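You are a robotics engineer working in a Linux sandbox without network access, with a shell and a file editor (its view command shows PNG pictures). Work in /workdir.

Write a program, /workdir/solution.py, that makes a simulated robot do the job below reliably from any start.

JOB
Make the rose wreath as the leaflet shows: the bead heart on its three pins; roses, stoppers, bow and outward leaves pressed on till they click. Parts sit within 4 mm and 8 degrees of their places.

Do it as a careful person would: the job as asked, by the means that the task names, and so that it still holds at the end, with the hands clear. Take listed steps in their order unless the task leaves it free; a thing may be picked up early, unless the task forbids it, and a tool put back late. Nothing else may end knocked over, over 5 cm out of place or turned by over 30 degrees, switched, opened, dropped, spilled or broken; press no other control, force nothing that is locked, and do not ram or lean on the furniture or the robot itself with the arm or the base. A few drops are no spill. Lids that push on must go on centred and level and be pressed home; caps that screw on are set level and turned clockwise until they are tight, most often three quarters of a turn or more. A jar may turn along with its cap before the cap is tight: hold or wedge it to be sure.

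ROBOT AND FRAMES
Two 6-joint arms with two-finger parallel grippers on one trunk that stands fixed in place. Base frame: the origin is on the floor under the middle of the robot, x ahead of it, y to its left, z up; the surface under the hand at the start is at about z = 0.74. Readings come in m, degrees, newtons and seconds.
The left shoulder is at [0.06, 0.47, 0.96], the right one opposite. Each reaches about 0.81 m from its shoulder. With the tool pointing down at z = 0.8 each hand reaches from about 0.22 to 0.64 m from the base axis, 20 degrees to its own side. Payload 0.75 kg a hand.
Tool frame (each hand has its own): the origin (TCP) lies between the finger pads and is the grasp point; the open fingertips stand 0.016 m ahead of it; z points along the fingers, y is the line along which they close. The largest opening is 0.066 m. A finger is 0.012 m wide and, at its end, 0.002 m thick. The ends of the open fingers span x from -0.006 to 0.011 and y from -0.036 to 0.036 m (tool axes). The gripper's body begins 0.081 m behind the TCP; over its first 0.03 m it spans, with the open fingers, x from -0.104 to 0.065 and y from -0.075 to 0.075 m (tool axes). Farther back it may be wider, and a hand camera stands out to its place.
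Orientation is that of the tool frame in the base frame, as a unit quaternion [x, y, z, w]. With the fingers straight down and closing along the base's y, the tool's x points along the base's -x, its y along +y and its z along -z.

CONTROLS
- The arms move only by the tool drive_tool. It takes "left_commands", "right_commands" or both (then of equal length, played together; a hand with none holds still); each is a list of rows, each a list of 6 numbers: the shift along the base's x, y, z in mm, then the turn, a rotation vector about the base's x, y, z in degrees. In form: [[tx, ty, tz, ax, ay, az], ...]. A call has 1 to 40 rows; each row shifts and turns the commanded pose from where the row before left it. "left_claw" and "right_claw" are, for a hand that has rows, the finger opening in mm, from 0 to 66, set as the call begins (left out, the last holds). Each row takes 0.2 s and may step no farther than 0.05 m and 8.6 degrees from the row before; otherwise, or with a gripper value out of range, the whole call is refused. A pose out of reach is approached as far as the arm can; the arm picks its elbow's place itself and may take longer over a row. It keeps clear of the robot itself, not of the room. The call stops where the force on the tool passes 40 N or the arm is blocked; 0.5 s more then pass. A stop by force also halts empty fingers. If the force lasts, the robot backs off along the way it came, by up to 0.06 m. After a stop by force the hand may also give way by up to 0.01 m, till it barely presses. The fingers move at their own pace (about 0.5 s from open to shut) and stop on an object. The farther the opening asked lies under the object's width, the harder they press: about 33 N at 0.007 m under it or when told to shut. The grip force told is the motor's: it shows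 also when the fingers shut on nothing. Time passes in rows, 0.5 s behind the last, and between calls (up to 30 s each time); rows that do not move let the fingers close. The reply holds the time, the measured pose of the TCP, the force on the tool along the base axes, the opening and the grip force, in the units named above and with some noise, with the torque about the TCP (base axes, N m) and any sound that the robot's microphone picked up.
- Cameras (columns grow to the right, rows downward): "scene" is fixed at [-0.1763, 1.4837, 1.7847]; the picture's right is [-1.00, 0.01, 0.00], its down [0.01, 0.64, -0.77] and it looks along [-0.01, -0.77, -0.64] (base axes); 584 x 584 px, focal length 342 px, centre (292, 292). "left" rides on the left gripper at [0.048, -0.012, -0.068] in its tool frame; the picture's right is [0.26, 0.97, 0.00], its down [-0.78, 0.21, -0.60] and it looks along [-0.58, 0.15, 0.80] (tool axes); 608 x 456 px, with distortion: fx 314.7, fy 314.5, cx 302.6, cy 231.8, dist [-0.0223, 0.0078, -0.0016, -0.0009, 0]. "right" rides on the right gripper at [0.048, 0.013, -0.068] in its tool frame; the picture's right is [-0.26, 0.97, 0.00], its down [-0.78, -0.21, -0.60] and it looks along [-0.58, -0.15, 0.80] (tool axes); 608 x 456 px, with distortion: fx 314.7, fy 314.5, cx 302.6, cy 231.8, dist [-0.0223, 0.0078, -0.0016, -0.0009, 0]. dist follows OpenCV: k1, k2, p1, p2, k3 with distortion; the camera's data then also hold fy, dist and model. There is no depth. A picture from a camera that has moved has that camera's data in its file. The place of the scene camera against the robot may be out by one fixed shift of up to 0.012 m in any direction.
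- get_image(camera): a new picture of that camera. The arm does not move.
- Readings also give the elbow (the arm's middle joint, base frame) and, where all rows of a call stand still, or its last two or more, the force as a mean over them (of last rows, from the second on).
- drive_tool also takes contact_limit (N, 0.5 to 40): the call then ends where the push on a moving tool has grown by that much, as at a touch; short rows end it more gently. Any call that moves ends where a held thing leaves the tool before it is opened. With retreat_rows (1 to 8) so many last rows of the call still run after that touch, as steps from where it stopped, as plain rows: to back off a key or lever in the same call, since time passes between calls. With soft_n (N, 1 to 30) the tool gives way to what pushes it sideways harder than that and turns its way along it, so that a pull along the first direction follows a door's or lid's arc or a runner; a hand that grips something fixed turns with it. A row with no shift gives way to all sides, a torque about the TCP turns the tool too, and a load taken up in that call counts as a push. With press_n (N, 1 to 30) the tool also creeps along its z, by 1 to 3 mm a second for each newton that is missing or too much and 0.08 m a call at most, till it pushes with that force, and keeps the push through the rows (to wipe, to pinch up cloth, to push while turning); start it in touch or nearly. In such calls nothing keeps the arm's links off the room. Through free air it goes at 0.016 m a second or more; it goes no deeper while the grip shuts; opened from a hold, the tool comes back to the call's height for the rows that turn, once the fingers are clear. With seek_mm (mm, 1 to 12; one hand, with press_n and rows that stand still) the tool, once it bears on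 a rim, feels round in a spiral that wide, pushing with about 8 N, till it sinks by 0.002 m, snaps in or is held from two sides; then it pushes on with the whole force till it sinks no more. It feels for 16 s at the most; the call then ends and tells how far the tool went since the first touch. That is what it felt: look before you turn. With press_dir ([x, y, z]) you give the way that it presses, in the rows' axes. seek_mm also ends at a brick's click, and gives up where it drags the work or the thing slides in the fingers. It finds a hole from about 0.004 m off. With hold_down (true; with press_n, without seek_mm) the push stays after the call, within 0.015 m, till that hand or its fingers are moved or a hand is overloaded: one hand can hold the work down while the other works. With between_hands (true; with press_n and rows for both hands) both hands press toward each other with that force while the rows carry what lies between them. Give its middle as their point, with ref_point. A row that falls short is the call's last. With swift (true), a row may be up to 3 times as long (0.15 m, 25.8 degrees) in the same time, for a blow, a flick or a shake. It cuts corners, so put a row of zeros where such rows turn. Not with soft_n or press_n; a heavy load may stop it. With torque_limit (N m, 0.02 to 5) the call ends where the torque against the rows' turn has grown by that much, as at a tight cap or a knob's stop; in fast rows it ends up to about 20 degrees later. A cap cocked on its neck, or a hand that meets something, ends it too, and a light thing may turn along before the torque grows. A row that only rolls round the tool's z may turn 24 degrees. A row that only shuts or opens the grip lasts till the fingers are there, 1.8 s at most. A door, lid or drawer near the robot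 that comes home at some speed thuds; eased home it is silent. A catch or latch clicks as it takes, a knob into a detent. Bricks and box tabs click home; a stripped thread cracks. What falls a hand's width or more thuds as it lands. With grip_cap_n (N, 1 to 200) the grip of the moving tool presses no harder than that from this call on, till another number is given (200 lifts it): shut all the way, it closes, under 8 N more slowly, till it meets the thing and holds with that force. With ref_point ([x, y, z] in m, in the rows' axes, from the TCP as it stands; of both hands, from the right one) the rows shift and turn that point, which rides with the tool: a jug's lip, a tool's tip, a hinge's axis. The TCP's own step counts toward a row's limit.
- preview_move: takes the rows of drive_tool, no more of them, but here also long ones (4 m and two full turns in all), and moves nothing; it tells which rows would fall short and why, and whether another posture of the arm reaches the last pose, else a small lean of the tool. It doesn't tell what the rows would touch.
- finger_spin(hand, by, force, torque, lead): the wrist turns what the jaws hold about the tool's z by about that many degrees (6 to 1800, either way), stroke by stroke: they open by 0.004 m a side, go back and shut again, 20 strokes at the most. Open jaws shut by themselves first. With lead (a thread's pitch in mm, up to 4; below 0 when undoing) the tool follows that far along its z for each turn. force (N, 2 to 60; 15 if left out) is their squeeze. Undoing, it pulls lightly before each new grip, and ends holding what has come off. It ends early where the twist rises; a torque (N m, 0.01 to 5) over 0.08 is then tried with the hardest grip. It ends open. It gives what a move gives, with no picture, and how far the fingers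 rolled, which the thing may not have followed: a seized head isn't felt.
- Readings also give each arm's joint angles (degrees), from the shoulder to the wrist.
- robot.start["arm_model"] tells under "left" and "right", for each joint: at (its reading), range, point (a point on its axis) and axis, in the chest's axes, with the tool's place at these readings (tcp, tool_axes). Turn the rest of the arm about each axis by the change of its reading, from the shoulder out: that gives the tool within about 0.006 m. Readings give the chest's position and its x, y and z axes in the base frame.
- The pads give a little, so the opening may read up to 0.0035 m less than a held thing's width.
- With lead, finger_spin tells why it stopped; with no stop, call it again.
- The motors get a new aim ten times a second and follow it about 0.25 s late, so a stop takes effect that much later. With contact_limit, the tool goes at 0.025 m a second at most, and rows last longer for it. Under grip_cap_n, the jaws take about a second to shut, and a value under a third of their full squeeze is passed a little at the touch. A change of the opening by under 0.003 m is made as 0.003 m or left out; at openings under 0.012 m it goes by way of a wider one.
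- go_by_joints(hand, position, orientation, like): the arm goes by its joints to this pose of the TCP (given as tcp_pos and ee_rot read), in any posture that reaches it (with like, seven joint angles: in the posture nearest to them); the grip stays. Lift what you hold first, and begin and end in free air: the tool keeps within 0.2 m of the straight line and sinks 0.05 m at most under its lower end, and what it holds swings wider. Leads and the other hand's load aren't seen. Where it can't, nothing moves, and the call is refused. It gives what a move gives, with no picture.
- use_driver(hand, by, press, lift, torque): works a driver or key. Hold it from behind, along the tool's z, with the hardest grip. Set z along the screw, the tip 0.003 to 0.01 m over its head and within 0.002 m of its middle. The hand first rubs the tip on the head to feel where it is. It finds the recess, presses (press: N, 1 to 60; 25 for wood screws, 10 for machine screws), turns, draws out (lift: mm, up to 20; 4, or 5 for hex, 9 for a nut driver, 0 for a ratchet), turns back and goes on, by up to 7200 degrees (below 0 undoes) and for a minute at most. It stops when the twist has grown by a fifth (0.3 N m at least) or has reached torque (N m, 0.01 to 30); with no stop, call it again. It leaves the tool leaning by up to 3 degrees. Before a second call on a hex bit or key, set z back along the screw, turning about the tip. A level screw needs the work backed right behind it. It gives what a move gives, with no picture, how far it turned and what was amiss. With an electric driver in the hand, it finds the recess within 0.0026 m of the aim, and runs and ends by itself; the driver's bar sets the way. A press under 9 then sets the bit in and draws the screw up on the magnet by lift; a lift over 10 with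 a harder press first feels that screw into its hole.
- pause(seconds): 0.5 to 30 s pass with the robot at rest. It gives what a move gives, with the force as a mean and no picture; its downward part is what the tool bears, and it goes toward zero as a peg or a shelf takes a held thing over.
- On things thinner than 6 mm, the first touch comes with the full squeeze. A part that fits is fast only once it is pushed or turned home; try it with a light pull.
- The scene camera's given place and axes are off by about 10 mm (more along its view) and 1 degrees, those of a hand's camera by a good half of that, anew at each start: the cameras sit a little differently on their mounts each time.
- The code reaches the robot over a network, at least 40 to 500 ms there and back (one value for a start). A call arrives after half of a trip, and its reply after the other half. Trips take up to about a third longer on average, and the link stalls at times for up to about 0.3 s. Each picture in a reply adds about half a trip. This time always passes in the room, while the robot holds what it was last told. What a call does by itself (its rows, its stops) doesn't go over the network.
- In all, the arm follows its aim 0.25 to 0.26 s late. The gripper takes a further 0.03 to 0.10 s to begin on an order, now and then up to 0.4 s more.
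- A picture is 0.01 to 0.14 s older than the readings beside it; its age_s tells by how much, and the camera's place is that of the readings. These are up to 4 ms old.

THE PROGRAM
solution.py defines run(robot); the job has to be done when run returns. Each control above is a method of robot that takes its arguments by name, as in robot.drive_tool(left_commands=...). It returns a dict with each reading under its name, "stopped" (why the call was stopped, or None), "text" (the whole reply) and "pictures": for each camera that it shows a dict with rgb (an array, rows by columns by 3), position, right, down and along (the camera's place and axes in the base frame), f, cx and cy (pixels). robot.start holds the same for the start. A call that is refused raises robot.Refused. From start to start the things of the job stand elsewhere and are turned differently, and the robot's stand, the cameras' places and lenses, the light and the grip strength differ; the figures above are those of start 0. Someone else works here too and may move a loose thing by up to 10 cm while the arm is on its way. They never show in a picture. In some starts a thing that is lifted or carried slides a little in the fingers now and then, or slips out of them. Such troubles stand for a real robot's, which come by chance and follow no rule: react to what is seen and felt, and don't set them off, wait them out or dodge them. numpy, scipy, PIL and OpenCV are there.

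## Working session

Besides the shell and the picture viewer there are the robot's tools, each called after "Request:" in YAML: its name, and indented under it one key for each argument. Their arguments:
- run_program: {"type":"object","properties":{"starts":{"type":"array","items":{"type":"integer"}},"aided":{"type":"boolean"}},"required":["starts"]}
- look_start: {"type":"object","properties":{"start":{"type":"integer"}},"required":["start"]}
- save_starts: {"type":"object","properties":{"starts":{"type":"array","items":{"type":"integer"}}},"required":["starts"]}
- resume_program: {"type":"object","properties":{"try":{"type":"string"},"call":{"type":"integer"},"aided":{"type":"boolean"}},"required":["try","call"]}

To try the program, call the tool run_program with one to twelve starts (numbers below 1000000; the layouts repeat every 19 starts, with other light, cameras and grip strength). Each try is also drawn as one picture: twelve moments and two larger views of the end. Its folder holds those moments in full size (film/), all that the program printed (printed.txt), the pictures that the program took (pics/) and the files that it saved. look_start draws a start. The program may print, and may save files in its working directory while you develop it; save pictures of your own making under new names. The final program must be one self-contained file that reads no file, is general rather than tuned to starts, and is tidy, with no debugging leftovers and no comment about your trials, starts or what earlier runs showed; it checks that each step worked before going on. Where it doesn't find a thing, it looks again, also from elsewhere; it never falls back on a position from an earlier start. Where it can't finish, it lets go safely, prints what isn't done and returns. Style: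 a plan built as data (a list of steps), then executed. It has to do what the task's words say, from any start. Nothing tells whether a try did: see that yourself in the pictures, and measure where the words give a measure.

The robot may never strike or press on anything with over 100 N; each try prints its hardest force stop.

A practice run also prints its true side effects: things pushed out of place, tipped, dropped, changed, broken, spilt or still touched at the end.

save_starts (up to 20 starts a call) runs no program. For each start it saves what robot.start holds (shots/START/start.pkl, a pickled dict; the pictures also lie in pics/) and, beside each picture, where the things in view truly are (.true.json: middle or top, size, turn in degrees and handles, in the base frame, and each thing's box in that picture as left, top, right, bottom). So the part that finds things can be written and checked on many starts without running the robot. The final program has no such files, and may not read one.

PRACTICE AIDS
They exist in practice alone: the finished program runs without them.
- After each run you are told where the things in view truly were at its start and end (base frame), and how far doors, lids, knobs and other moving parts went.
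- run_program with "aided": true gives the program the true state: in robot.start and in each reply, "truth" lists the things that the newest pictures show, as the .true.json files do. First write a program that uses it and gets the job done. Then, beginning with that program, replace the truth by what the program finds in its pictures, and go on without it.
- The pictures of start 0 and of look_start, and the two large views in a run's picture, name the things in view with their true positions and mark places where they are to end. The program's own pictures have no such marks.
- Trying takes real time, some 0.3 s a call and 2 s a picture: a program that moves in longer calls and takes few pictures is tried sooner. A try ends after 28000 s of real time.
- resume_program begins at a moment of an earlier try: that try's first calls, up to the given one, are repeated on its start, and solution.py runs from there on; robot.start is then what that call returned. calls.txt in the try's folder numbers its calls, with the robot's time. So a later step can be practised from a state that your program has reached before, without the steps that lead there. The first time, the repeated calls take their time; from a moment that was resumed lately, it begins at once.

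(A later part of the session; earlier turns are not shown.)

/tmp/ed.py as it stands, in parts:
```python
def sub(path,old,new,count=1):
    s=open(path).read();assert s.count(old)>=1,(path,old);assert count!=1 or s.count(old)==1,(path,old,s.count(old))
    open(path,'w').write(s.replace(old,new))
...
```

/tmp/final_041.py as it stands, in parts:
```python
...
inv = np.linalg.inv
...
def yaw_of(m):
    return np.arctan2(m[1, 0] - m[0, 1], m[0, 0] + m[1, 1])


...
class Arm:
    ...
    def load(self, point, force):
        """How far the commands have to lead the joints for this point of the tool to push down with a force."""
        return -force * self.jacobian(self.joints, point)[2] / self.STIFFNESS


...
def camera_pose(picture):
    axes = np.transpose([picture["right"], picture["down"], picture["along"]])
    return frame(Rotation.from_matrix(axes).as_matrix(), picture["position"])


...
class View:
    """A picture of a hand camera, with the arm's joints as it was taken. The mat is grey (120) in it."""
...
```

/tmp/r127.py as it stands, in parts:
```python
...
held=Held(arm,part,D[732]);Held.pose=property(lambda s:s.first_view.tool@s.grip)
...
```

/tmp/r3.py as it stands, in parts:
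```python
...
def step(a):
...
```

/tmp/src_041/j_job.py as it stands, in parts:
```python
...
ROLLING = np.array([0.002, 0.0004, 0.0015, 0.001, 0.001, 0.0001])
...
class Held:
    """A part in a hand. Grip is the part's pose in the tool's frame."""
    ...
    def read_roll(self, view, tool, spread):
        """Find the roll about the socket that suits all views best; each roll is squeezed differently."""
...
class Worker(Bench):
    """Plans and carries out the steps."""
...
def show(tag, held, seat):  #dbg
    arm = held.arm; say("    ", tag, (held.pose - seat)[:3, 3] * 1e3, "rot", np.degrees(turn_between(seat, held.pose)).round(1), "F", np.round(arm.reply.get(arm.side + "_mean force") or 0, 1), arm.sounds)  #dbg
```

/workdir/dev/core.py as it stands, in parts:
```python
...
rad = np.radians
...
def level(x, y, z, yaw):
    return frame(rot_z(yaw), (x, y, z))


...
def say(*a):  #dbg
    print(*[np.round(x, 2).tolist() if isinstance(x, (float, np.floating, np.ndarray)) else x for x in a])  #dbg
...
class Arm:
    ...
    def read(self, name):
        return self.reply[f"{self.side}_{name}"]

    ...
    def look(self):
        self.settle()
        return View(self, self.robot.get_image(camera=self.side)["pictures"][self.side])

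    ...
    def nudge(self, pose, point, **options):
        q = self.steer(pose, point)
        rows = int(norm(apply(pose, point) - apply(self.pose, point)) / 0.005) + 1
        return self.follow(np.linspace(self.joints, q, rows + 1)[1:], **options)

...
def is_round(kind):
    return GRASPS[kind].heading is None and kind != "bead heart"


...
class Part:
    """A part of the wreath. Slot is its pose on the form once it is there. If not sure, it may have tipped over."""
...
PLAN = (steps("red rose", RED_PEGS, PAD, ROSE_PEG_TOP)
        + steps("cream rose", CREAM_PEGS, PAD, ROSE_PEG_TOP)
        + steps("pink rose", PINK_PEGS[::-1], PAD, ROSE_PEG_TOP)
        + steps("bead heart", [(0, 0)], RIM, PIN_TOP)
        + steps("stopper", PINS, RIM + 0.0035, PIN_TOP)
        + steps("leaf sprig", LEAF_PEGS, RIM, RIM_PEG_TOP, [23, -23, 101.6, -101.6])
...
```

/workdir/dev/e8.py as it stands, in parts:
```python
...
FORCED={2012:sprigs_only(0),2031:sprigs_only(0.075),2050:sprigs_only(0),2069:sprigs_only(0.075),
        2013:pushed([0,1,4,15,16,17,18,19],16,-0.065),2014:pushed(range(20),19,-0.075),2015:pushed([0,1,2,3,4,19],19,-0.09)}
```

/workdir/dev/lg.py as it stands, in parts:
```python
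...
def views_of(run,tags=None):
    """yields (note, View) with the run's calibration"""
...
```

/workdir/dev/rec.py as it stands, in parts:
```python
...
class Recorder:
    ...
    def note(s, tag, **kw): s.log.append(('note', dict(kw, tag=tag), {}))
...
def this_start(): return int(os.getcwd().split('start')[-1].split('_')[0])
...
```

View /workdir/view/a.png

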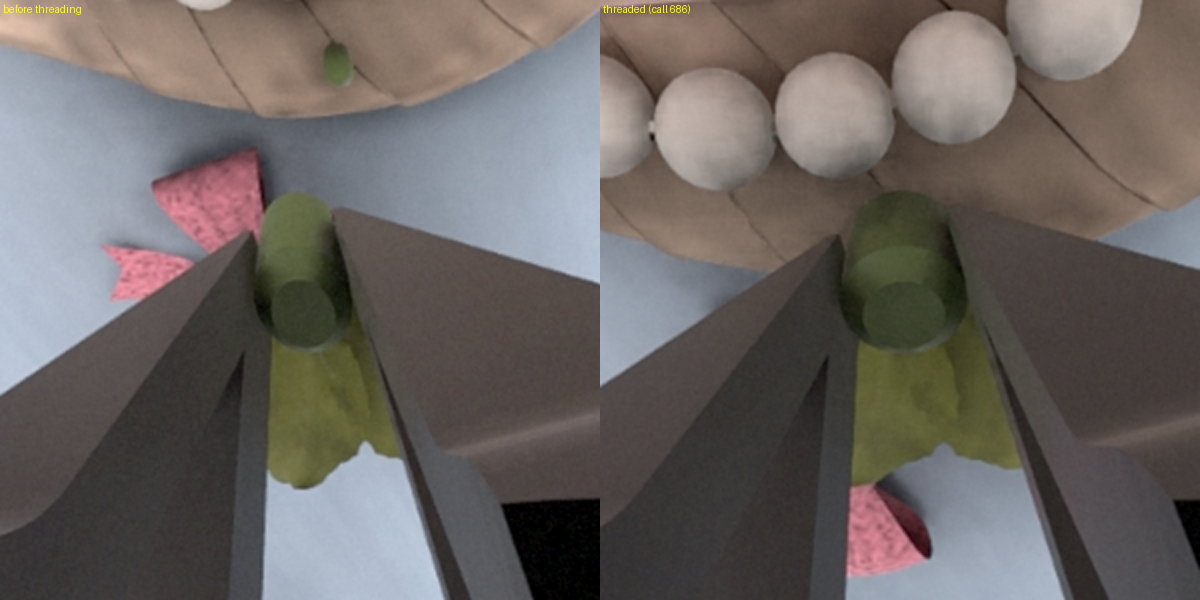

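```bash
cd /workdir; cp /tmp/final_041.py solution.py; cat >> /tmp/r127.py <<'E'
f='/workdir/runs/043_start127/pics/746_right.png';j=json.load(open(f[:-3]+'json'));j['rgb']=np.array(Image.open(f).convert('RGB'))
arm.reply['right_tcp_pos']=(camera_pose(j)@inv(arm.told_mount))[:3,3];arm.reply['right_grip_width']=0.0147
v=View(arm,j);held.roll_scores=[];held.read_roll(v,v.tool,ROLLING);print(np.round(held.roll_scores[0],2),np.degrees(yaw_of(v.tool@held.rolled)))
E
python3 /tmp/r127.py | tail -3; grep -n "def press_on" -A 26 src/j_job.py; grep -n "def thread" -A 48 src/j_job.py; cat /tmp/ed.py; cat dev/brief.py
```

```text
  sprig yaw in world -102.8126671227286
   roll -7.02 0.73
[0.32 0.35 0.4  0.56 0.73 0.72 0.5  0.35 0.31 0.33 0.35 0.37 0.37 0.37 0.36 0.34 0.3  0.32 0.27] -108.9545679736579
442:    def press_on(self, held, step):
443-        arm, part, search = held.arm, held.part, Search()
444-        opening = part.grasp.width + SPARE_OPENING
445-        if held.masked:
446-            self.present(held)
447-        for _ in range(3):
448-            slot = inv(self.form) @ self.best_pose(held, self.form @ step.slot, opening)
449-            self.aim = arm, self.form @ slot @ inv(held.grip)
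450-            views = [self.carry(held, self.lookout(held, self.form @ slot, step.peg + gap)) for gap in (0.1, 0.038)]
451-            if not self.locate_form(views, slot, part):
452-                raise Trouble("the form is no longer where it was")
453-            if self.thread(held, self.form @ slot, step.peg, search):
454-                self.press(held, self.form @ slot)
455-            arm.relax()
456-            if "snap" in arm.sounds:
457-                part.slot = slot
458-                if is_round(part.kind):
459-                    self.draw_home(held)
460-                self.let_go(arm, opening)
461-                if not is_round(part.kind):
462-                    self.check_direction(arm, part)
463-                return
464-        raise Trouble(f"the {part.kind} did not go on its peg")
465-
466-    def draw_home(self, held):
467-        """Pressing makes the form creep. Draw it toward its home by the part that has just clicked on."""
468-        arm, start = held.arm, held.pose
512:    def thread(self, held, seat, peg, search):
513-        """Dab a part on the peg till its socket takes it. Peg is the height of the peg's top over the seat."""
514-        arm, mouth = held.arm, held.grip[:3, 3]
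515-        tool = seat @ inv(held.grip)
516-        arm.sounds = ""
517-        arm.glide(raised(tool, peg + 0.016), 0.008)
518-        for dab in range(6):
519-            aim = shifted(tool, search.aim())
520-            arm.nudge(raised(aim, peg + 0.006), mouth, trust=0 if dab else 1)
521-            show("near", held, seat)  #dbg
522-            if norm((apply(arm.pose, mouth) - apply(aim, mouth))[:2]) > 0.003:
523-                arm.nudge(raised(aim, peg + 0.005), mouth)
524-                show("near", held, seat)  #dbg
525-            arm.nudge(raised(aim, peg - 0.008), mouth, rest=3, trust=0.5)
526-            show("in", held, seat)  #dbg
527-            for least in (-np.inf, 0.0028):  # the joints' friction may hold back a part that has begun to enter
528-                if least < peg - (held.pose - seat)[2, 3] < 0.005:
529-                    arm.send([arm.sent + arm.load(mouth, 2.5)], rest=3)
530-                    show("more" if least < 0 else "again", held, seat)  #dbg
531-            held.feel()
532-            miss = (held.pose - seat)[:3, 3]
533-            if miss[2] < peg - 0.005:
534-                return True
535-            if miss[2] > peg + 0.005:
536-                arm.relax()
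537-                raise Trouble(f"the {held.part.kind} meets something above its peg")
538-            search.missed(miss)
539-        return False
540-
541-    def press(self, held, seat):
542-        """Push a threaded part down, harder and harder, till it clicks."""
543-        arm, mouth = held.arm, held.grip[:3, 3]
544-        drops = np.linspace(0, (held.pose - seat)[2, 3], 5)[1:]
545-        arm.follow([arm.steer(raised(arm.pose, -drop), mouth) for drop in drops], trust=0)
546-        show("down", held, seat)  #dbg
547-        base = arm.sent
548-        for force in range(4, 36, 4):
549-            if "snap" in arm.sounds or arm.send(np.linspace(arm.sent, base + arm.load(mouth, force), 3)[1:], rest=3):
550-                break
551-            show(f"press {force}", held, seat)  #dbg
552-
553-    # -- the bead heart
554-
555-    def watch(self, held, helper):
556-        """Measure both the heart and the form in a picture of the other hand. Returns how far off the eyelets are."""
557-        note("watch", grip=held.grip, tool=held.arm.pose, form=self.form)  #dbg
558-        view = held.seen_by(helper)
559-        sights, pivot = [Sight(view, BEADS, (0, 0.5, 0.5))], held.pose @ inv(held.first_grip) @ frame(pos=PINCH)
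560-        result = fit(sights, held.pose, CARRYING, pivot=pivot)
def sub(path,old,new,count=1):
    s=open(path).read();assert s.count(old)>=1,(path,old);assert count!=1 or s.count(old)==1,(path,old,s.count(old))
    open(path,'w').write(s.replace(old,new))
def between(path,a,b,new):
    s=open(path).read();assert s.count(a)==1,(a,s.count(a));i=s.index(a);j=s.index(b,i+1)
    open(path,'w').write(s[:i]+new+s[j:])
import re,sys,glob,numpy as np
num=lambda l:[float(x) for x in re.findall(r'-?\d+\.\d+',l)]
full='-f' in sys.argv
for run in [a for a in sys.argv[1:] if a[0]!='-']:
  for f in sorted(glob.glob(f'/workdir/runs/{run}*/out.txt')):
    T=open(f).read();print('==',f.split('/')[-2],T.strip().split('\n')[-1][:60]);ok=0;dabs=[]
    for b in re.split(r'\n(?=(?:red rose|cream rose|pink rose|stopper|leaf sprig|bow|bead heart) \[)',T)[1:]:
        L=b.split('\n');h=L[0];H=[num(l) for l in L if l.startswith('   held')];n=b.count('     in ');W=b.count('   watch')
        tr=[l[8:150] for l in L if l.startswith(('TROUBLE','FAILED','Traceback'))]
        big=[x for x in H if np.linalg.norm(x[:3])>4.5 or x[6]<0.25]
        if n: dabs.append(n)
        if full or tr or n>5 or big or W:
            m=re.match(r'(\w+).* (\[.*?\]) (left|right) from (\[.*?\]) cost ([\d.]+) lean ([\d.]+) via (.*) call (\d+)',h)
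            print(f'{m[8]} {m[1]}{m[2]} {m[3][0]} {np.round(eval(m[4]))} c{m[5]} l{m[6]}{" via" if m[7]!="None" else ""} dabs{n}',f'watch{W}' if W else '',' '.join(f'{np.linalg.norm(x[:3]):.1f}/{np.linalg.norm(x[3:6]):.0f}q{x[6]:.1f}' for x in (H[:4] if big else [])),*tr)
    print('   dabs',dabs)
```

```bash
cd /workdir; python3 - <<'E'
import sys;sys.path.insert(0,'/tmp')
from ed import *
p='src/j_job.py'
sub(p,'''            if self.thread(held, self.form @ slot, step.peg, search):
                self.press(held, self.form @ slot)
''','''            if self.thread(held, self.form @ slot, step.peg, search):
                if not is_round(part.kind):
                    self.true_up(held, self.form @ slot)
                self.press(held, self.form @ slot)
''')
sub(p,'''    def press(self, held, seat):
''','''    def true_up(self, held, seat):
        """A part may roll in the fingers as the peg spreads its socket. Turn it back before it clicks."""
        arm = held.arm
        note("threaded", kind=held.part.kind, grip=held.grip, first=held.first_grip, seat=seat, masked=held.masked)  #dbg
        view, held.roll_scores = arm.look(), []
        held.read_roll(view, view.tool, ROLLING)
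        turn = yaw_of(seat @ inv(view.tool @ held.rolled))
        say("   true", np.degrees(turn), max(held.roll_scores[0]), "masked" * held.masked, "w", arm.read("grip_width") * 1e3, "z", (held.pose - seat)[2, 3] * 1e3, arm.sounds)  #dbg
        if not held.masked and "snap" not in arm.sounds and max(held.roll_scores[0]) > 0.55 and abs(turn) > rad(2):
            arm.nudge(held.pose @ level(0, 0, 0, turn) @ inv(held.grip), held.grip[:3, 3], trust=0)
            show("turned", held, seat)  #dbg

    def press(self, held, seat):
''')
E
cat >> dev/e8.py <<'E'
def skewed(amount):
    def f():
        PLAN[:]=PLAN[15:];t0=Worker.thread;rng=np.random.default_rng(this_start())
        def thread(w,held,seat,peg,search):
            d=0 if held.masked else rng.choice([-1,1])*rng.uniform(0.6,1)*amount;say('   skew',float(d))
            return t0(w,held,seat@level(0,0,0,rad(d)),peg,search)
        Worker.thread=thread
    return f
FORCED.update({s:skewed(8*(s%2)) for s in range(2100,2200)})
E
python3 dev/build.py dev/rec.py dev/e8.py; python3 -c "import ast;ast.parse(open('solution.py').read())"
```

```text
(no output)
```

Request:
run_program:
  starts: [2100,2101,2102,2103,2104,2105,2106,2107]

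```text
start 2100: the program ran to its end; ended at 210 s after 118 calls; force stops 0; side effects: rw leaf2 is still touched; picture: runs/044_start2100/film.png
truly, at the start (base frame, m): pegged heart form middle [0.392, 0.07, 0.762], turned -90.0 degrees; leaf sprig middle [0.272, 0.334, 0.75], turned -80.0 degrees; leaf sprig middle [0.32, 0.212, 0.75], turned -115.0 degrees; leaf sprig middle [0.577, 0.523, 0.75], turned -166.0 degrees; leaf sprig middle [0.576, 0.303, 0.75], turned -76.0 degrees; eyelet bead heart middle [0.37, 0.408, 0.747], turned -90.0 degrees; cream silk rose middle [0.5, -0.229, 0.76], turned -27.0 degrees; cream silk rose middle [0.261, -0.155, 0.76], turned -43.0 degrees; cream silk rose middle [0.632, -0.36, 0.76], turned 4.0 degrees; pink silk rose middle [0.425, -0.147, 0.76], turned 102.0 degrees; red silk rose middle [0.238, -0.357, 0.76], turned 151.0 degrees; red silk rose middle [0.404, -0.24, 0.76], turned -127.0 degrees; pink silk rose middle [0.341, -0.155, 0.76], turned -121.0 degrees; pink silk rose middle [0.505, -0.324, 0.76], turned 10.0 degrees; pink silk rose middle [0.343, -0.335, 0.76], turned 33.0 degrees; pink silk rose middle [0.421, -0.315, 0.76], turned 20.0 degrees
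truly, at the end (base frame, m): pegged heart form middle [0.392, 0.07, 0.762], turned -90.0 degrees; leaf sprig middle [0.272, 0.334, 0.75], turned -80.0 degrees; leaf sprig middle [0.32, 0.212, 0.75], turned -115.0 degrees; leaf sprig middle [0.541, 0.178, 0.78], turned -66.0 degrees; leaf sprig middle [0.576, 0.303, 0.75], turned -76.0 degrees; eyelet bead heart middle [0.37, 0.408, 0.747], turned -90.0 degrees; cream silk rose middle [0.5, -0.229, 0.76], turned -27.0 degrees; cream silk rose middle [0.261, -0.155, 0.76], turned -43.0 degrees; cream silk rose middle [0.632, -0.36, 0.76], turned 4.0 degrees; pink silk rose middle [0.261, -0.235, 0.76], turned 51.0 degrees; pink silk rose middle [0.425, -0.147, 0.76], turned 102.0 degrees; red silk rose middle [0.238, -0.357, 0.76], turned 151.0 degrees; red silk rose middle [0.404, -0.24, 0.76], turned -127.0 degrees; pink silk rose middle [0.341, -0.155, 0.76], turned -121.0 degrees; pink silk rose middle [0.505, -0.324, 0.76], turned 10.0 degrees; pink silk rose middle [0.343, -0.335, 0.76], turned 33.0 degrees
ld.pose - seat)[2, 3] * 1e3, arm.sounds)  #dbg
                                                               ~~~~~~~~~^~~~~~~~~~~~~
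TypeError: can't multiply sequence by non-int of type 'numpy.bool'

start 2101: the program ran to its end; ended at 221 s after 114 calls; force stops 0; side effects: rw leaf1 is still touched; picture: runs/044_start2101/film.png
truly, at the start (base frame, m): pegged heart form middle [0.392, 0.07, 0.762], turned -90.0 degrees; leaf sprig middle [0.247, 0.297, 0.75], turned -79.0 degrees; leaf sprig middle [0.257, 0.196, 0.75], turned -81.0 degrees; leaf sprig middle [0.645, 0.536, 0.75], turned 41.0 degrees; leaf sprig middle [0.61, 0.313, 0.75], turned -59.0 degrees; eyelet bead heart middle [0.353, 0.426, 0.747], turned -87.0 degrees; cream silk rose middle [0.347, -0.262, 0.76], turned -67.0 degrees; cream silk rose middle [0.255, -0.156, 0.76], turned -53.0 degrees; cream silk rose middle [0.617, -0.257, 0.76], turned -25.0 degrees; pink silk rose middle [0.243, -0.235, 0.76], turned 4.0 degrees; pink silk rose middle [0.536, -0.154, 0.76], turned -159.0 degrees; red silk rose middle [0.267, -0.309, 0.76], turned -124.0 degrees; red silk rose middle [0.536, -0.247, 0.76], turned 87.0 degrees; pink silk rose middle [0.358, -0.169, 0.76], turned -118.0 degrees; pink silk rose middle [0.436, -0.24, 0.76], turned -15.0 degrees; pink silk rose middle [0.258, -0.389, 0.76], turned -107.0 degrees
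truly, at the end (base frame, m): pegged heart form middle [0.392, 0.07, 0.762], turned -90.0 degrees; leaf sprig middle [0.247, 0.297, 0.75], turned -79.0 degrees; leaf sprig middle [0.542, 0.175, 0.781], turned -73.0 degrees; leaf sprig middle [0.645, 0.536, 0.75], turned 41.0 degrees; leaf sprig middle [0.61, 0.313, 0.75], turned -59.0 degrees; eyelet bead heart middle [0.353, 0.426, 0.747], turned -87.0 degrees; cream silk rose middle [0.347, -0.262, 0.76], turned -67.0 degrees; cream silk rose middle [0.255, -0.156, 0.76], turned -53.0 degrees; cream silk rose middle [0.617, -0.257, 0.76], turned -25.0 degrees; pink silk rose middle [0.243, -0.235, 0.76], turned 4.0 degrees; pink silk rose middle [0.536, -0.154, 0.76], turned -159.0 degrees; red silk rose middle [0.267, -0.309, 0.76], turned -124.0 degrees; red silk rose middle [0.536, -0.247, 0.76], turned 87.0 degrees; pink silk rose middle [0.358, -0.169, 0.76], turned -118.0 degrees; pink silk rose middle [0.436, -0.24, 0.76], turned -15.0 degrees; pink silk rose middle [0.258, -0.389, 0.76], turned -107.0 degrees
ld.pose - seat)[2, 3] * 1e3, arm.sounds)  #dbg
                                                               ~~~~~~~~~^~~~~~~~~~~~~
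TypeError: can't multiply sequence by non-int of type 'numpy.bool'

start 2102: the program ran to its end; ended at 255 s after 145 calls; force stops 0; side effects: rw leaf2 is still touched; picture: runs/044_start2102/film.png
truly, at the start (base frame, m): pegged heart form middle [0.392, 0.07, 0.762], turned -90.0 degrees; leaf sprig middle [0.247, 0.3, 0.75], turned -92.0 degrees; leaf sprig middle [0.302, 0.191, 0.75], turned -79.0 degrees; leaf sprig middle [0.571, 0.543, 0.75], turned -134.0 degrees; leaf sprig middle [0.559, 0.333, 0.75], turned -82.0 degrees; eyelet bead heart middle [0.351, 0.428, 0.747], turned -95.0 degrees; cream silk rose middle [0.401, -0.254, 0.76], turned -145.0 degrees; cream silk rose middle [0.613, -0.294, 0.76], turned -57.0 degrees; pink silk rose middle [0.32, -0.235, 0.76], turned 59.0 degrees; pink silk rose middle [0.431, -0.174, 0.76], turned 97.0 degrees; red silk rose middle [0.59, -0.125, 0.76], turned 20.0 degrees; pink silk rose middle [0.282, -0.152, 0.76], turned 122.0 degrees; pink silk rose middle [0.502, -0.268, 0.76], turned 72.0 degrees; pink silk rose middle [0.445, -0.354, 0.76], turned 161.0 degrees; pink silk rose middle [0.648, -0.377, 0.76], turned 2.0 degrees; red stopper middle [0.435, 0.484, 0.75], turned -101.0 degrees
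truly, at the end (base frame, m): pegged heart form middle [0.392, 0.07, 0.762], turned -90.0 degrees; leaf sprig middle [0.302, 0.191, 0.75], turned -79.0 degrees; leaf sprig middle [0.541, 0.177, 0.783], turned -68.0 degrees; leaf sprig middle [0.559, 0.333, 0.75], turned -82.0 degrees; eyelet bead heart middle [0.351, 0.428, 0.747], turned -95.0 degrees; cream silk rose middle [0.401, -0.254, 0.76], turned -145.0 degrees; cream silk rose middle [0.239, -0.368, 0.76], turned 55.0 degrees; cream silk rose middle [0.613, -0.294, 0.76], turned -57.0 degrees; pink silk rose middle [0.32, -0.235, 0.76], turned 59.0 degrees; pink silk rose middle [0.431, -0.174, 0.76], turned 97.0 degrees; red silk rose middle [0.24, -0.241, 0.76], turned -81.0 degrees; red silk rose middle [0.59, -0.125, 0.76], turned 20.0 degrees; pink silk rose middle [0.282, -0.152, 0.76], turned 122.0 degrees; pink silk rose middle [0.502, -0.268, 0.76], turned 72.0 degrees; pink silk rose middle [0.445, -0.354, 0.76], turned 161.0 degrees; pink silk rose middle [0.648, -0.377, 0.76], turned 2.0 degrees
ld.pose - seat)[2, 3] * 1e3, arm.sounds)  #dbg
                                                               ~~~~~~~~~^~~~~~~~~~~~~
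TypeError: can't multiply sequence by non-int of type 'numpy.bool'

start 2103: the program ran to its end; ended at 177 s after 114 calls; force stops 0; side effects: rw leaf1 is still touched; picture: runs/044_start2103/film.png
truly, at the start (base frame, m): pegged heart form middle [0.392, 0.07, 0.762], turned -90.0 degrees; leaf sprig middle [0.244, 0.347, 0.75], turned -91.0 degrees; leaf sprig middle [0.311, 0.195, 0.75], turned -67.0 degrees; leaf sprig middle [0.566, 0.501, 0.75], turned -46.0 degrees; leaf sprig middle [0.564, 0.368, 0.75], turned -58.0 degrees; eyelet bead heart middle [0.372, 0.432, 0.747], turned -89.0 degrees; cream silk rose middle [0.342, -0.293, 0.76], turned -55.0 degrees; cream silk rose middle [0.586, -0.281, 0.76], turned -38.0 degrees; pink silk rose middle [0.247, -0.33, 0.76], turned 77.0 degrees; pink silk rose middle [0.466, -0.313, 0.76], turned -14.0 degrees; red silk rose middle [0.574, -0.193, 0.76], turned -142.0 degrees; pink silk rose middle [0.44, -0.154, 0.76], turned 86.0 degrees; pink silk rose middle [0.49, -0.229, 0.76], turned 5.0 degrees; pink silk rose middle [0.541, -0.375, 0.76], turned -142.0 degrees; pink silk rose middle [0.423, -0.392, 0.76], turned -75.0 degrees; red stopper middle [0.574, 0.296, 0.75], turned 110.0 degrees
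truly, at the end (base frame, m): pegged heart form middle [0.392, 0.07, 0.762], turned -90.0 degrees; leaf sprig middle [0.244, 0.347, 0.75], turned -91.0 degrees; leaf sprig middle [0.54, 0.177, 0.777], turned -73.0 degrees; leaf sprig middle [0.566, 0.501, 0.75], turned -46.0 degrees; leaf sprig middle [0.564, 0.368, 0.75], turned -58.0 degrees; eyelet bead heart middle [0.372, 0.432, 0.747], turned -89.0 degrees; cream silk rose middle [0.342, -0.293, 0.76], turned -55.0 degrees; cream silk rose middle [0.256, -0.155, 0.76], turned -52.0 degrees; cream silk rose middle [0.586, -0.281, 0.76], turned -38.0 degrees; pink silk rose middle [0.247, -0.33, 0.76], turned 77.0 degrees; pink silk rose middle [0.466, -0.313, 0.76], turned -14.0 degrees; red silk rose middle [0.243, -0.241, 0.76], turned -170.0 degrees; red silk rose middle [0.574, -0.193, 0.76], turned -142.0 degrees; pink silk rose middle [0.44, -0.154, 0.76], turned 86.0 degrees; pink silk rose middle [0.49, -0.229, 0.76], turned 5.0 degrees; pink silk rose middle [0.541, -0.375, 0.76], turned -142.0 degrees
ld.pose - seat)[2, 3] * 1e3, arm.sounds)  #dbg
                                                               ~~~~~~~~~^~~~~~~~~~~~~
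TypeError: can't multiply sequence by non-int of type 'numpy.bool'

start 2104: the program ran to its end; ended at 202 s after 114 calls; force stops 0; side effects: rw leaf2 is still touched; picture: runs/044_start2104/film.png
truly, at the start (base frame, m): pegged heart form middle [0.392, 0.07, 0.762], turned -90.0 degrees; leaf sprig middle [0.292, 0.295, 0.75], turned -80.0 degrees; leaf sprig middle [0.264, 0.139, 0.75], turned -94.0 degrees; leaf sprig middle [0.58, 0.514, 0.75], turned 7.0 degrees; leaf sprig middle [0.562, 0.417, 0.75], turned -132.0 degrees; eyelet bead heart middle [0.352, 0.434, 0.747], turned -90.0 degrees; cream silk rose middle [0.362, -0.23, 0.76], turned -85.0 degrees; cream silk rose middle [0.289, -0.153, 0.76], turned 123.0 degrees; cream silk rose middle [0.502, -0.291, 0.76], turned 39.0 degrees; pink silk rose middle [0.264, -0.232, 0.76], turned 66.0 degrees; pink silk rose middle [0.427, -0.151, 0.76], turned -32.0 degrees; red silk rose middle [0.271, -0.351, 0.76], turned -165.0 degrees; red silk rose middle [0.361, -0.305, 0.76], turned 53.0 degrees; pink silk rose middle [0.609, -0.299, 0.76], turned 84.0 degrees; pink silk rose middle [0.521, -0.197, 0.76], turned -166.0 degrees; pink silk rose middle [0.603, -0.209, 0.76], turned 106.0 degrees
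truly, at the end (base frame, m): pegged heart form middle [0.392, 0.07, 0.762], turned -90.0 degrees; leaf sprig middle [0.292, 0.295, 0.75], turned -80.0 degrees; leaf sprig middle [0.541, 0.177, 0.78], turned -67.0 degrees; leaf sprig middle [0.562, 0.417, 0.75], turned -132.0 degrees; eyelet bead heart middle [0.352, 0.434, 0.747], turned -90.0 degrees; cream silk rose middle [0.362, -0.23, 0.76], turned -85.0 degrees; cream silk rose middle [0.289, -0.153, 0.76], turned 123.0 degrees; cream silk rose middle [0.502, -0.291, 0.76], turned 39.0 degrees; pink silk rose middle [0.264, -0.232, 0.76], turned 66.0 degrees; pink silk rose middle [0.427, -0.151, 0.76], turned -32.0 degrees; red silk rose middle [0.271, -0.351, 0.76], turned -165.0 degrees; red silk rose middle [0.361, -0.305, 0.76], turned 53.0 degrees; pink silk rose middle [0.609, -0.299, 0.76], turned 84.0 degrees; pink silk rose middle [0.521, -0.197, 0.76], turned -166.0 degrees; pink silk rose middle [0.603, -0.209, 0.76], turned 106.0 degrees; pink silk rose middle [0.524, -0.374, 0.76], turned -2.0 degrees
ld.pose - seat)[2, 3] * 1e3, arm.sounds)  #dbg
                                                               ~~~~~~~~~^~~~~~~~~~~~~
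TypeError: can't multiply sequence by non-int of type 'numpy.bool'

start 2105: the program ran to its end; ended at 178 s after 110 calls; force stops 0; side effects: rw leaf1 is still touched; picture: runs/044_start2105/film.png
truly, at the start (base frame, m): pegged heart form middle [0.392, 0.07, 0.762], turned -90.0 degrees; leaf sprig middle [0.255, 0.321, 0.75], turned -58.0 degrees; leaf sprig middle [0.263, 0.19, 0.75], turned -76.0 degrees; leaf sprig middle [0.583, 0.549, 0.75], turned 12.0 degrees; leaf sprig middle [0.566, 0.433, 0.75], turned -50.0 degrees; eyelet bead heart middle [0.348, 0.432, 0.747], turned -88.0 degrees; cream silk rose middle [0.487, -0.151, 0.76], turned -52.0 degrees; cream silk rose middle [0.261, -0.155, 0.76], turned -43.0 degrees; cream silk rose middle [0.568, -0.38, 0.76], turned 156.0 degrees; pink silk rose middle [0.267, -0.239, 0.76], turned 66.0 degrees; pink silk rose middle [0.623, -0.266, 0.76], turned 145.0 degrees; red silk rose middle [0.347, -0.341, 0.76], turned 155.0 degrees; red silk rose middle [0.373, -0.243, 0.76], turned -170.0 degrees; pink silk rose middle [0.391, -0.17, 0.76], turned -88.0 degrees; pink silk rose middle [0.613, -0.174, 0.76], turned -103.0 degrees; pink silk rose middle [0.539, -0.23, 0.76], turned 173.0 degrees
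truly, at the end (base frame, m): pegged heart form middle [0.392, 0.07, 0.762], turned -90.0 degrees; leaf sprig middle [0.255, 0.321, 0.75], turned -58.0 degrees; leaf sprig middle [0.54, 0.179, 0.781], turned -61.0 degrees; leaf sprig middle [0.583, 0.549, 0.75], turned 12.0 degrees; leaf sprig middle [0.566, 0.433, 0.75], turned -50.0 degrees; eyelet bead heart middle [0.348, 0.432, 0.747], turned -88.0 degrees; cream silk rose middle [0.487, -0.151, 0.76], turned -52.0 degrees; cream silk rose middle [0.261, -0.155, 0.76], turned -43.0 degrees; cream silk rose middle [0.568, -0.38, 0.76], turned 156.0 degrees; pink silk rose middle [0.267, -0.239, 0.76], turned 66.0 degrees; pink silk rose middle [0.623, -0.266, 0.76], turned 145.0 degrees; red silk rose middle [0.347, -0.341, 0.76], turned 155.0 degrees; red silk rose middle [0.373, -0.243, 0.76], turned -170.0 degrees; pink silk rose middle [0.391, -0.17, 0.76], turned -88.0 degrees; pink silk rose middle [0.613, -0.174, 0.76], turned -103.0 degrees; pink silk rose middle [0.539, -0.23, 0.76], turned 173.0 degrees
ld.pose - seat)[2, 3] * 1e3, arm.sounds)  #dbg
                                                               ~~~~~~~~~^~~~~~~~~~~~~
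TypeError: can't multiply sequence by non-int of type 'numpy.bool'

start 2106: the program ran to its end; ended at 198 s after 109 calls; force stops 0; side effects: rw leaf3 is still touched; picture: runs/044_start2106/film.png
truly, at the start (base frame, m): pegged heart form middle [0.342, 0.02, 0.762], turned -90.0 degrees; leaf sprig middle [0.303, 0.352, 0.75], turned -108.0 degrees; leaf sprig middle [0.229, 0.18, 0.75], turned -100.0 degrees; leaf sprig middle [0.499, 0.449, 0.75], turned -95.0 degrees; leaf sprig middle [0.5, 0.3, 0.75], turned -81.0 degrees; eyelet bead heart middle [0.307, 0.376, 0.747], turned -88.0 degrees; cream silk rose middle [0.308, -0.293, 0.76], turned -77.0 degrees; cream silk rose middle [0.309, -0.215, 0.76], turned -31.0 degrees; cream silk rose middle [0.439, -0.384, 0.76], turned 86.0 degrees; pink silk rose middle [0.224, -0.249, 0.76], turned 46.0 degrees; pink silk rose middle [0.425, -0.198, 0.76], turned -15.0 degrees; red silk rose middle [0.225, -0.371, 0.76], turned -10.0 degrees; red silk rose middle [0.341, -0.43, 0.76], turned -154.0 degrees; pink silk rose middle [0.588, -0.248, 0.76], turned -48.0 degrees; pink silk rose middle [0.556, -0.363, 0.76], turned 135.0 degrees; pink silk rose middle [0.397, -0.272, 0.76], turned -52.0 degrees
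truly, at the end (base frame, m): pegged heart form middle [0.342, 0.02, 0.762], turned -90.0 degrees; leaf sprig middle [0.303, 0.352, 0.75], turned -108.0 degrees; leaf sprig middle [0.229, 0.18, 0.75], turned -100.0 degrees; leaf sprig middle [0.499, 0.449, 0.75], turned -95.0 degrees; leaf sprig middle [0.491, 0.128, 0.78], turned -66.0 degrees; eyelet bead heart middle [0.307, 0.376, 0.747], turned -88.0 degrees; cream silk rose middle [0.308, -0.293, 0.76], turned -77.0 degrees; cream silk rose middle [0.309, -0.215, 0.76], turned -31.0 degrees; cream silk rose middle [0.439, -0.384, 0.76], turned 86.0 degrees; pink silk rose middle [0.224, -0.249, 0.76], turned 46.0 degrees; pink silk rose middle [0.425, -0.198, 0.76], turned -15.0 degrees; red silk rose middle [0.225, -0.371, 0.76], turned -10.0 degrees; red silk rose middle [0.341, -0.43, 0.76], turned -154.0 degrees; pink silk rose middle [0.588, -0.248, 0.76], turned -48.0 degrees; pink silk rose middle [0.556, -0.363, 0.76], turned 135.0 degrees; pink silk rose middle [0.397, -0.272, 0.76], turned -52.0 degrees
ld.pose - seat)[2, 3] * 1e3, arm.sounds)  #dbg
                                                               ~~~~~~~~~^~~~~~~~~~~~~
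TypeError: can't multiply sequence by non-int of type 'numpy.bool'

start 2107: the program ran to its end; ended at 219 s after 114 calls; force stops 0; side effects: rw leaf3 is still touched; picture: runs/044_start2107/film.png
truly, at the start (base frame, m): pegged heart form middle [0.392, 0.07, 0.762], turned -90.0 degrees; leaf sprig middle [0.252, 0.306, 0.75], turned -65.0 degrees; leaf sprig middle [0.269, 0.201, 0.75], turned -103.0 degrees; leaf sprig middle [0.55, 0.437, 0.75], turned 133.0 degrees; leaf sprig middle [0.598, 0.177, 0.75], turned -179.0 degrees; eyelet bead heart middle [0.345, 0.431, 0.747], turned -93.0 degrees; cream silk rose middle [0.64, -0.212, 0.76], turned 121.0 degrees; cream silk rose middle [0.324, -0.364, 0.76], turned 114.0 degrees; cream silk rose middle [0.411, -0.317, 0.76], turned -89.0 degrees; pink silk rose middle [0.593, -0.092, 0.76], turned -70.0 degrees; red silk rose middle [0.312, -0.235, 0.76], turned 3.0 degrees; red silk rose middle [0.647, -0.354, 0.76], turned -79.0 degrees; pink silk rose middle [0.421, -0.149, 0.76], turned -98.0 degrees; pink silk rose middle [0.49, -0.259, 0.76], turned -82.0 degrees; pink silk rose middle [0.56, -0.341, 0.76], turned 85.0 degrees; pink silk rose middle [0.523, -0.178, 0.76], turned 21.0 degrees
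truly, at the end (base frame, m): pegged heart form middle [0.392, 0.07, 0.762], turned -90.0 degrees; leaf sprig middle [0.252, 0.306, 0.75], turned -65.0 degrees; leaf sprig middle [0.269, 0.201, 0.75], turned -103.0 degrees; leaf sprig middle [0.55, 0.437, 0.75], turned 133.0 degrees; leaf sprig middle [0.539, 0.18, 0.777], turned -62.0 degrees; eyelet bead heart middle [0.345, 0.431, 0.747], turned -93.0 degrees; cream silk rose middle [0.64, -0.212, 0.76], turned 121.0 degrees; cream silk rose middle [0.324, -0.364, 0.76], turned 114.0 degrees; cream silk rose middle [0.411, -0.317, 0.76], turned -89.0 degrees; pink silk rose middle [0.593, -0.092, 0.76], turned -70.0 degrees; pink silk rose middle [0.257, -0.151, 0.76], turned 116.0 degrees; red silk rose middle [0.312, -0.235, 0.76], turned 3.0 degrees; red silk rose middle [0.647, -0.354, 0.76], turned -79.0 degrees; pink silk rose middle [0.421, -0.149, 0.76], turned -98.0 degrees; pink silk rose middle [0.49, -0.259, 0.76], turned -82.0 degrees; pink silk rose middle [0.56, -0.341, 0.76], turned 85.0 degrees
ld.pose - seat)[2, 3] * 1e3, arm.sounds)  #dbg
                                                               ~~~~~~~~~^~~~~~~~~~~~~
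TypeError: can't multiply sequence by non-int of type 'numpy.bool'
```

```bash
cd /workdir; sed -i 's/"masked" \* held.masked/"masked" * int(held.masked)/' src/j_job.py; python3 dev/build.py dev/rec.py dev/e8.py; cat > /tmp/tu.py <<'E'
import sys
sys.path.insert(0,'/workdir/dev')
from lg import *
for s in range(2100,2108):
    V,arms,form=views_of(f'044_start{s}',('threaded',));v=V[0];arm=v.arm
    log,_=load(f'044_start{s}');arm.reply=[r for n,k,r in log if n=='drive_tool'][-1]
    held=Held(arm,Part('leaf sprig',v.tool@v.note['first']),v);held.grip=v.note['grip']
    arm.look=lambda:v;arm.nudge=lambda *a,**k:print('   nudge',np.degrees(yaw_of(a[0]@inv(arm.pose))))
    print(s,[l for l in open(f'runs/044_start{s}/out.txt') if 'skew' in l][0].strip());Worker.true_up(None,held,v.note['seat'])
E
python3 /tmp/tu.py
```

```text
2100 skew 0.0
   roll -1.49 0.79
   true 0.45 0.79  w 14.7 z 7.69 
2101 skew -6.26
   roll -0.09 0.85
   true 6.28 0.85  w 14.8 z 9.01 
   nudge 6.276712006201764
     turned [0.1, 0.05, 9.01] rot [-0.1, 0.2, -6.6] F [0.1, -0.3, 1.0] 
2102 skew -0.0
   roll -4.22 0.87
   true 1.83 0.87  w 14.8 z 9.67 
2103 skew -6.83
   roll -0.72 0.81
   true 7.2 0.81  w 14.7 z 4.82 
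   nudge 7.196708388450017
     turned [-2.93, 2.14, 4.82] rot [-0.2, 0.8, -6.9] F [-1.2, 0.6, 1.2] 
2104 skew 0.0
   roll -0.07 0.86
   true -0.09 0.86  w 15.1 z 8.16 
2105 skew 5.24
   roll -0.01 0.91
   true -5.83 0.91  w 15.0 z 8.98 
   nudge -5.826662668142518
     turned [-0.38, 0.48, 8.98] rot [0.0, -0.2, 5.5] F [-0.3, 0.3, 1.2] 
2106 skew -0.0
   roll 0.03 0.85
   true -0.2 0.85  w 14.8 z 8.51 
2107 skew 5.37
   roll -0.04 0.9
   true -5.69 0.9  w 15.0 z 4.06 
   nudge -5.684237656514697
     turned [-1.44, 1.76, 4.06] rot [0.7, 1.0, 5.8] F [-3.5, 2.4, 1.0] 
```

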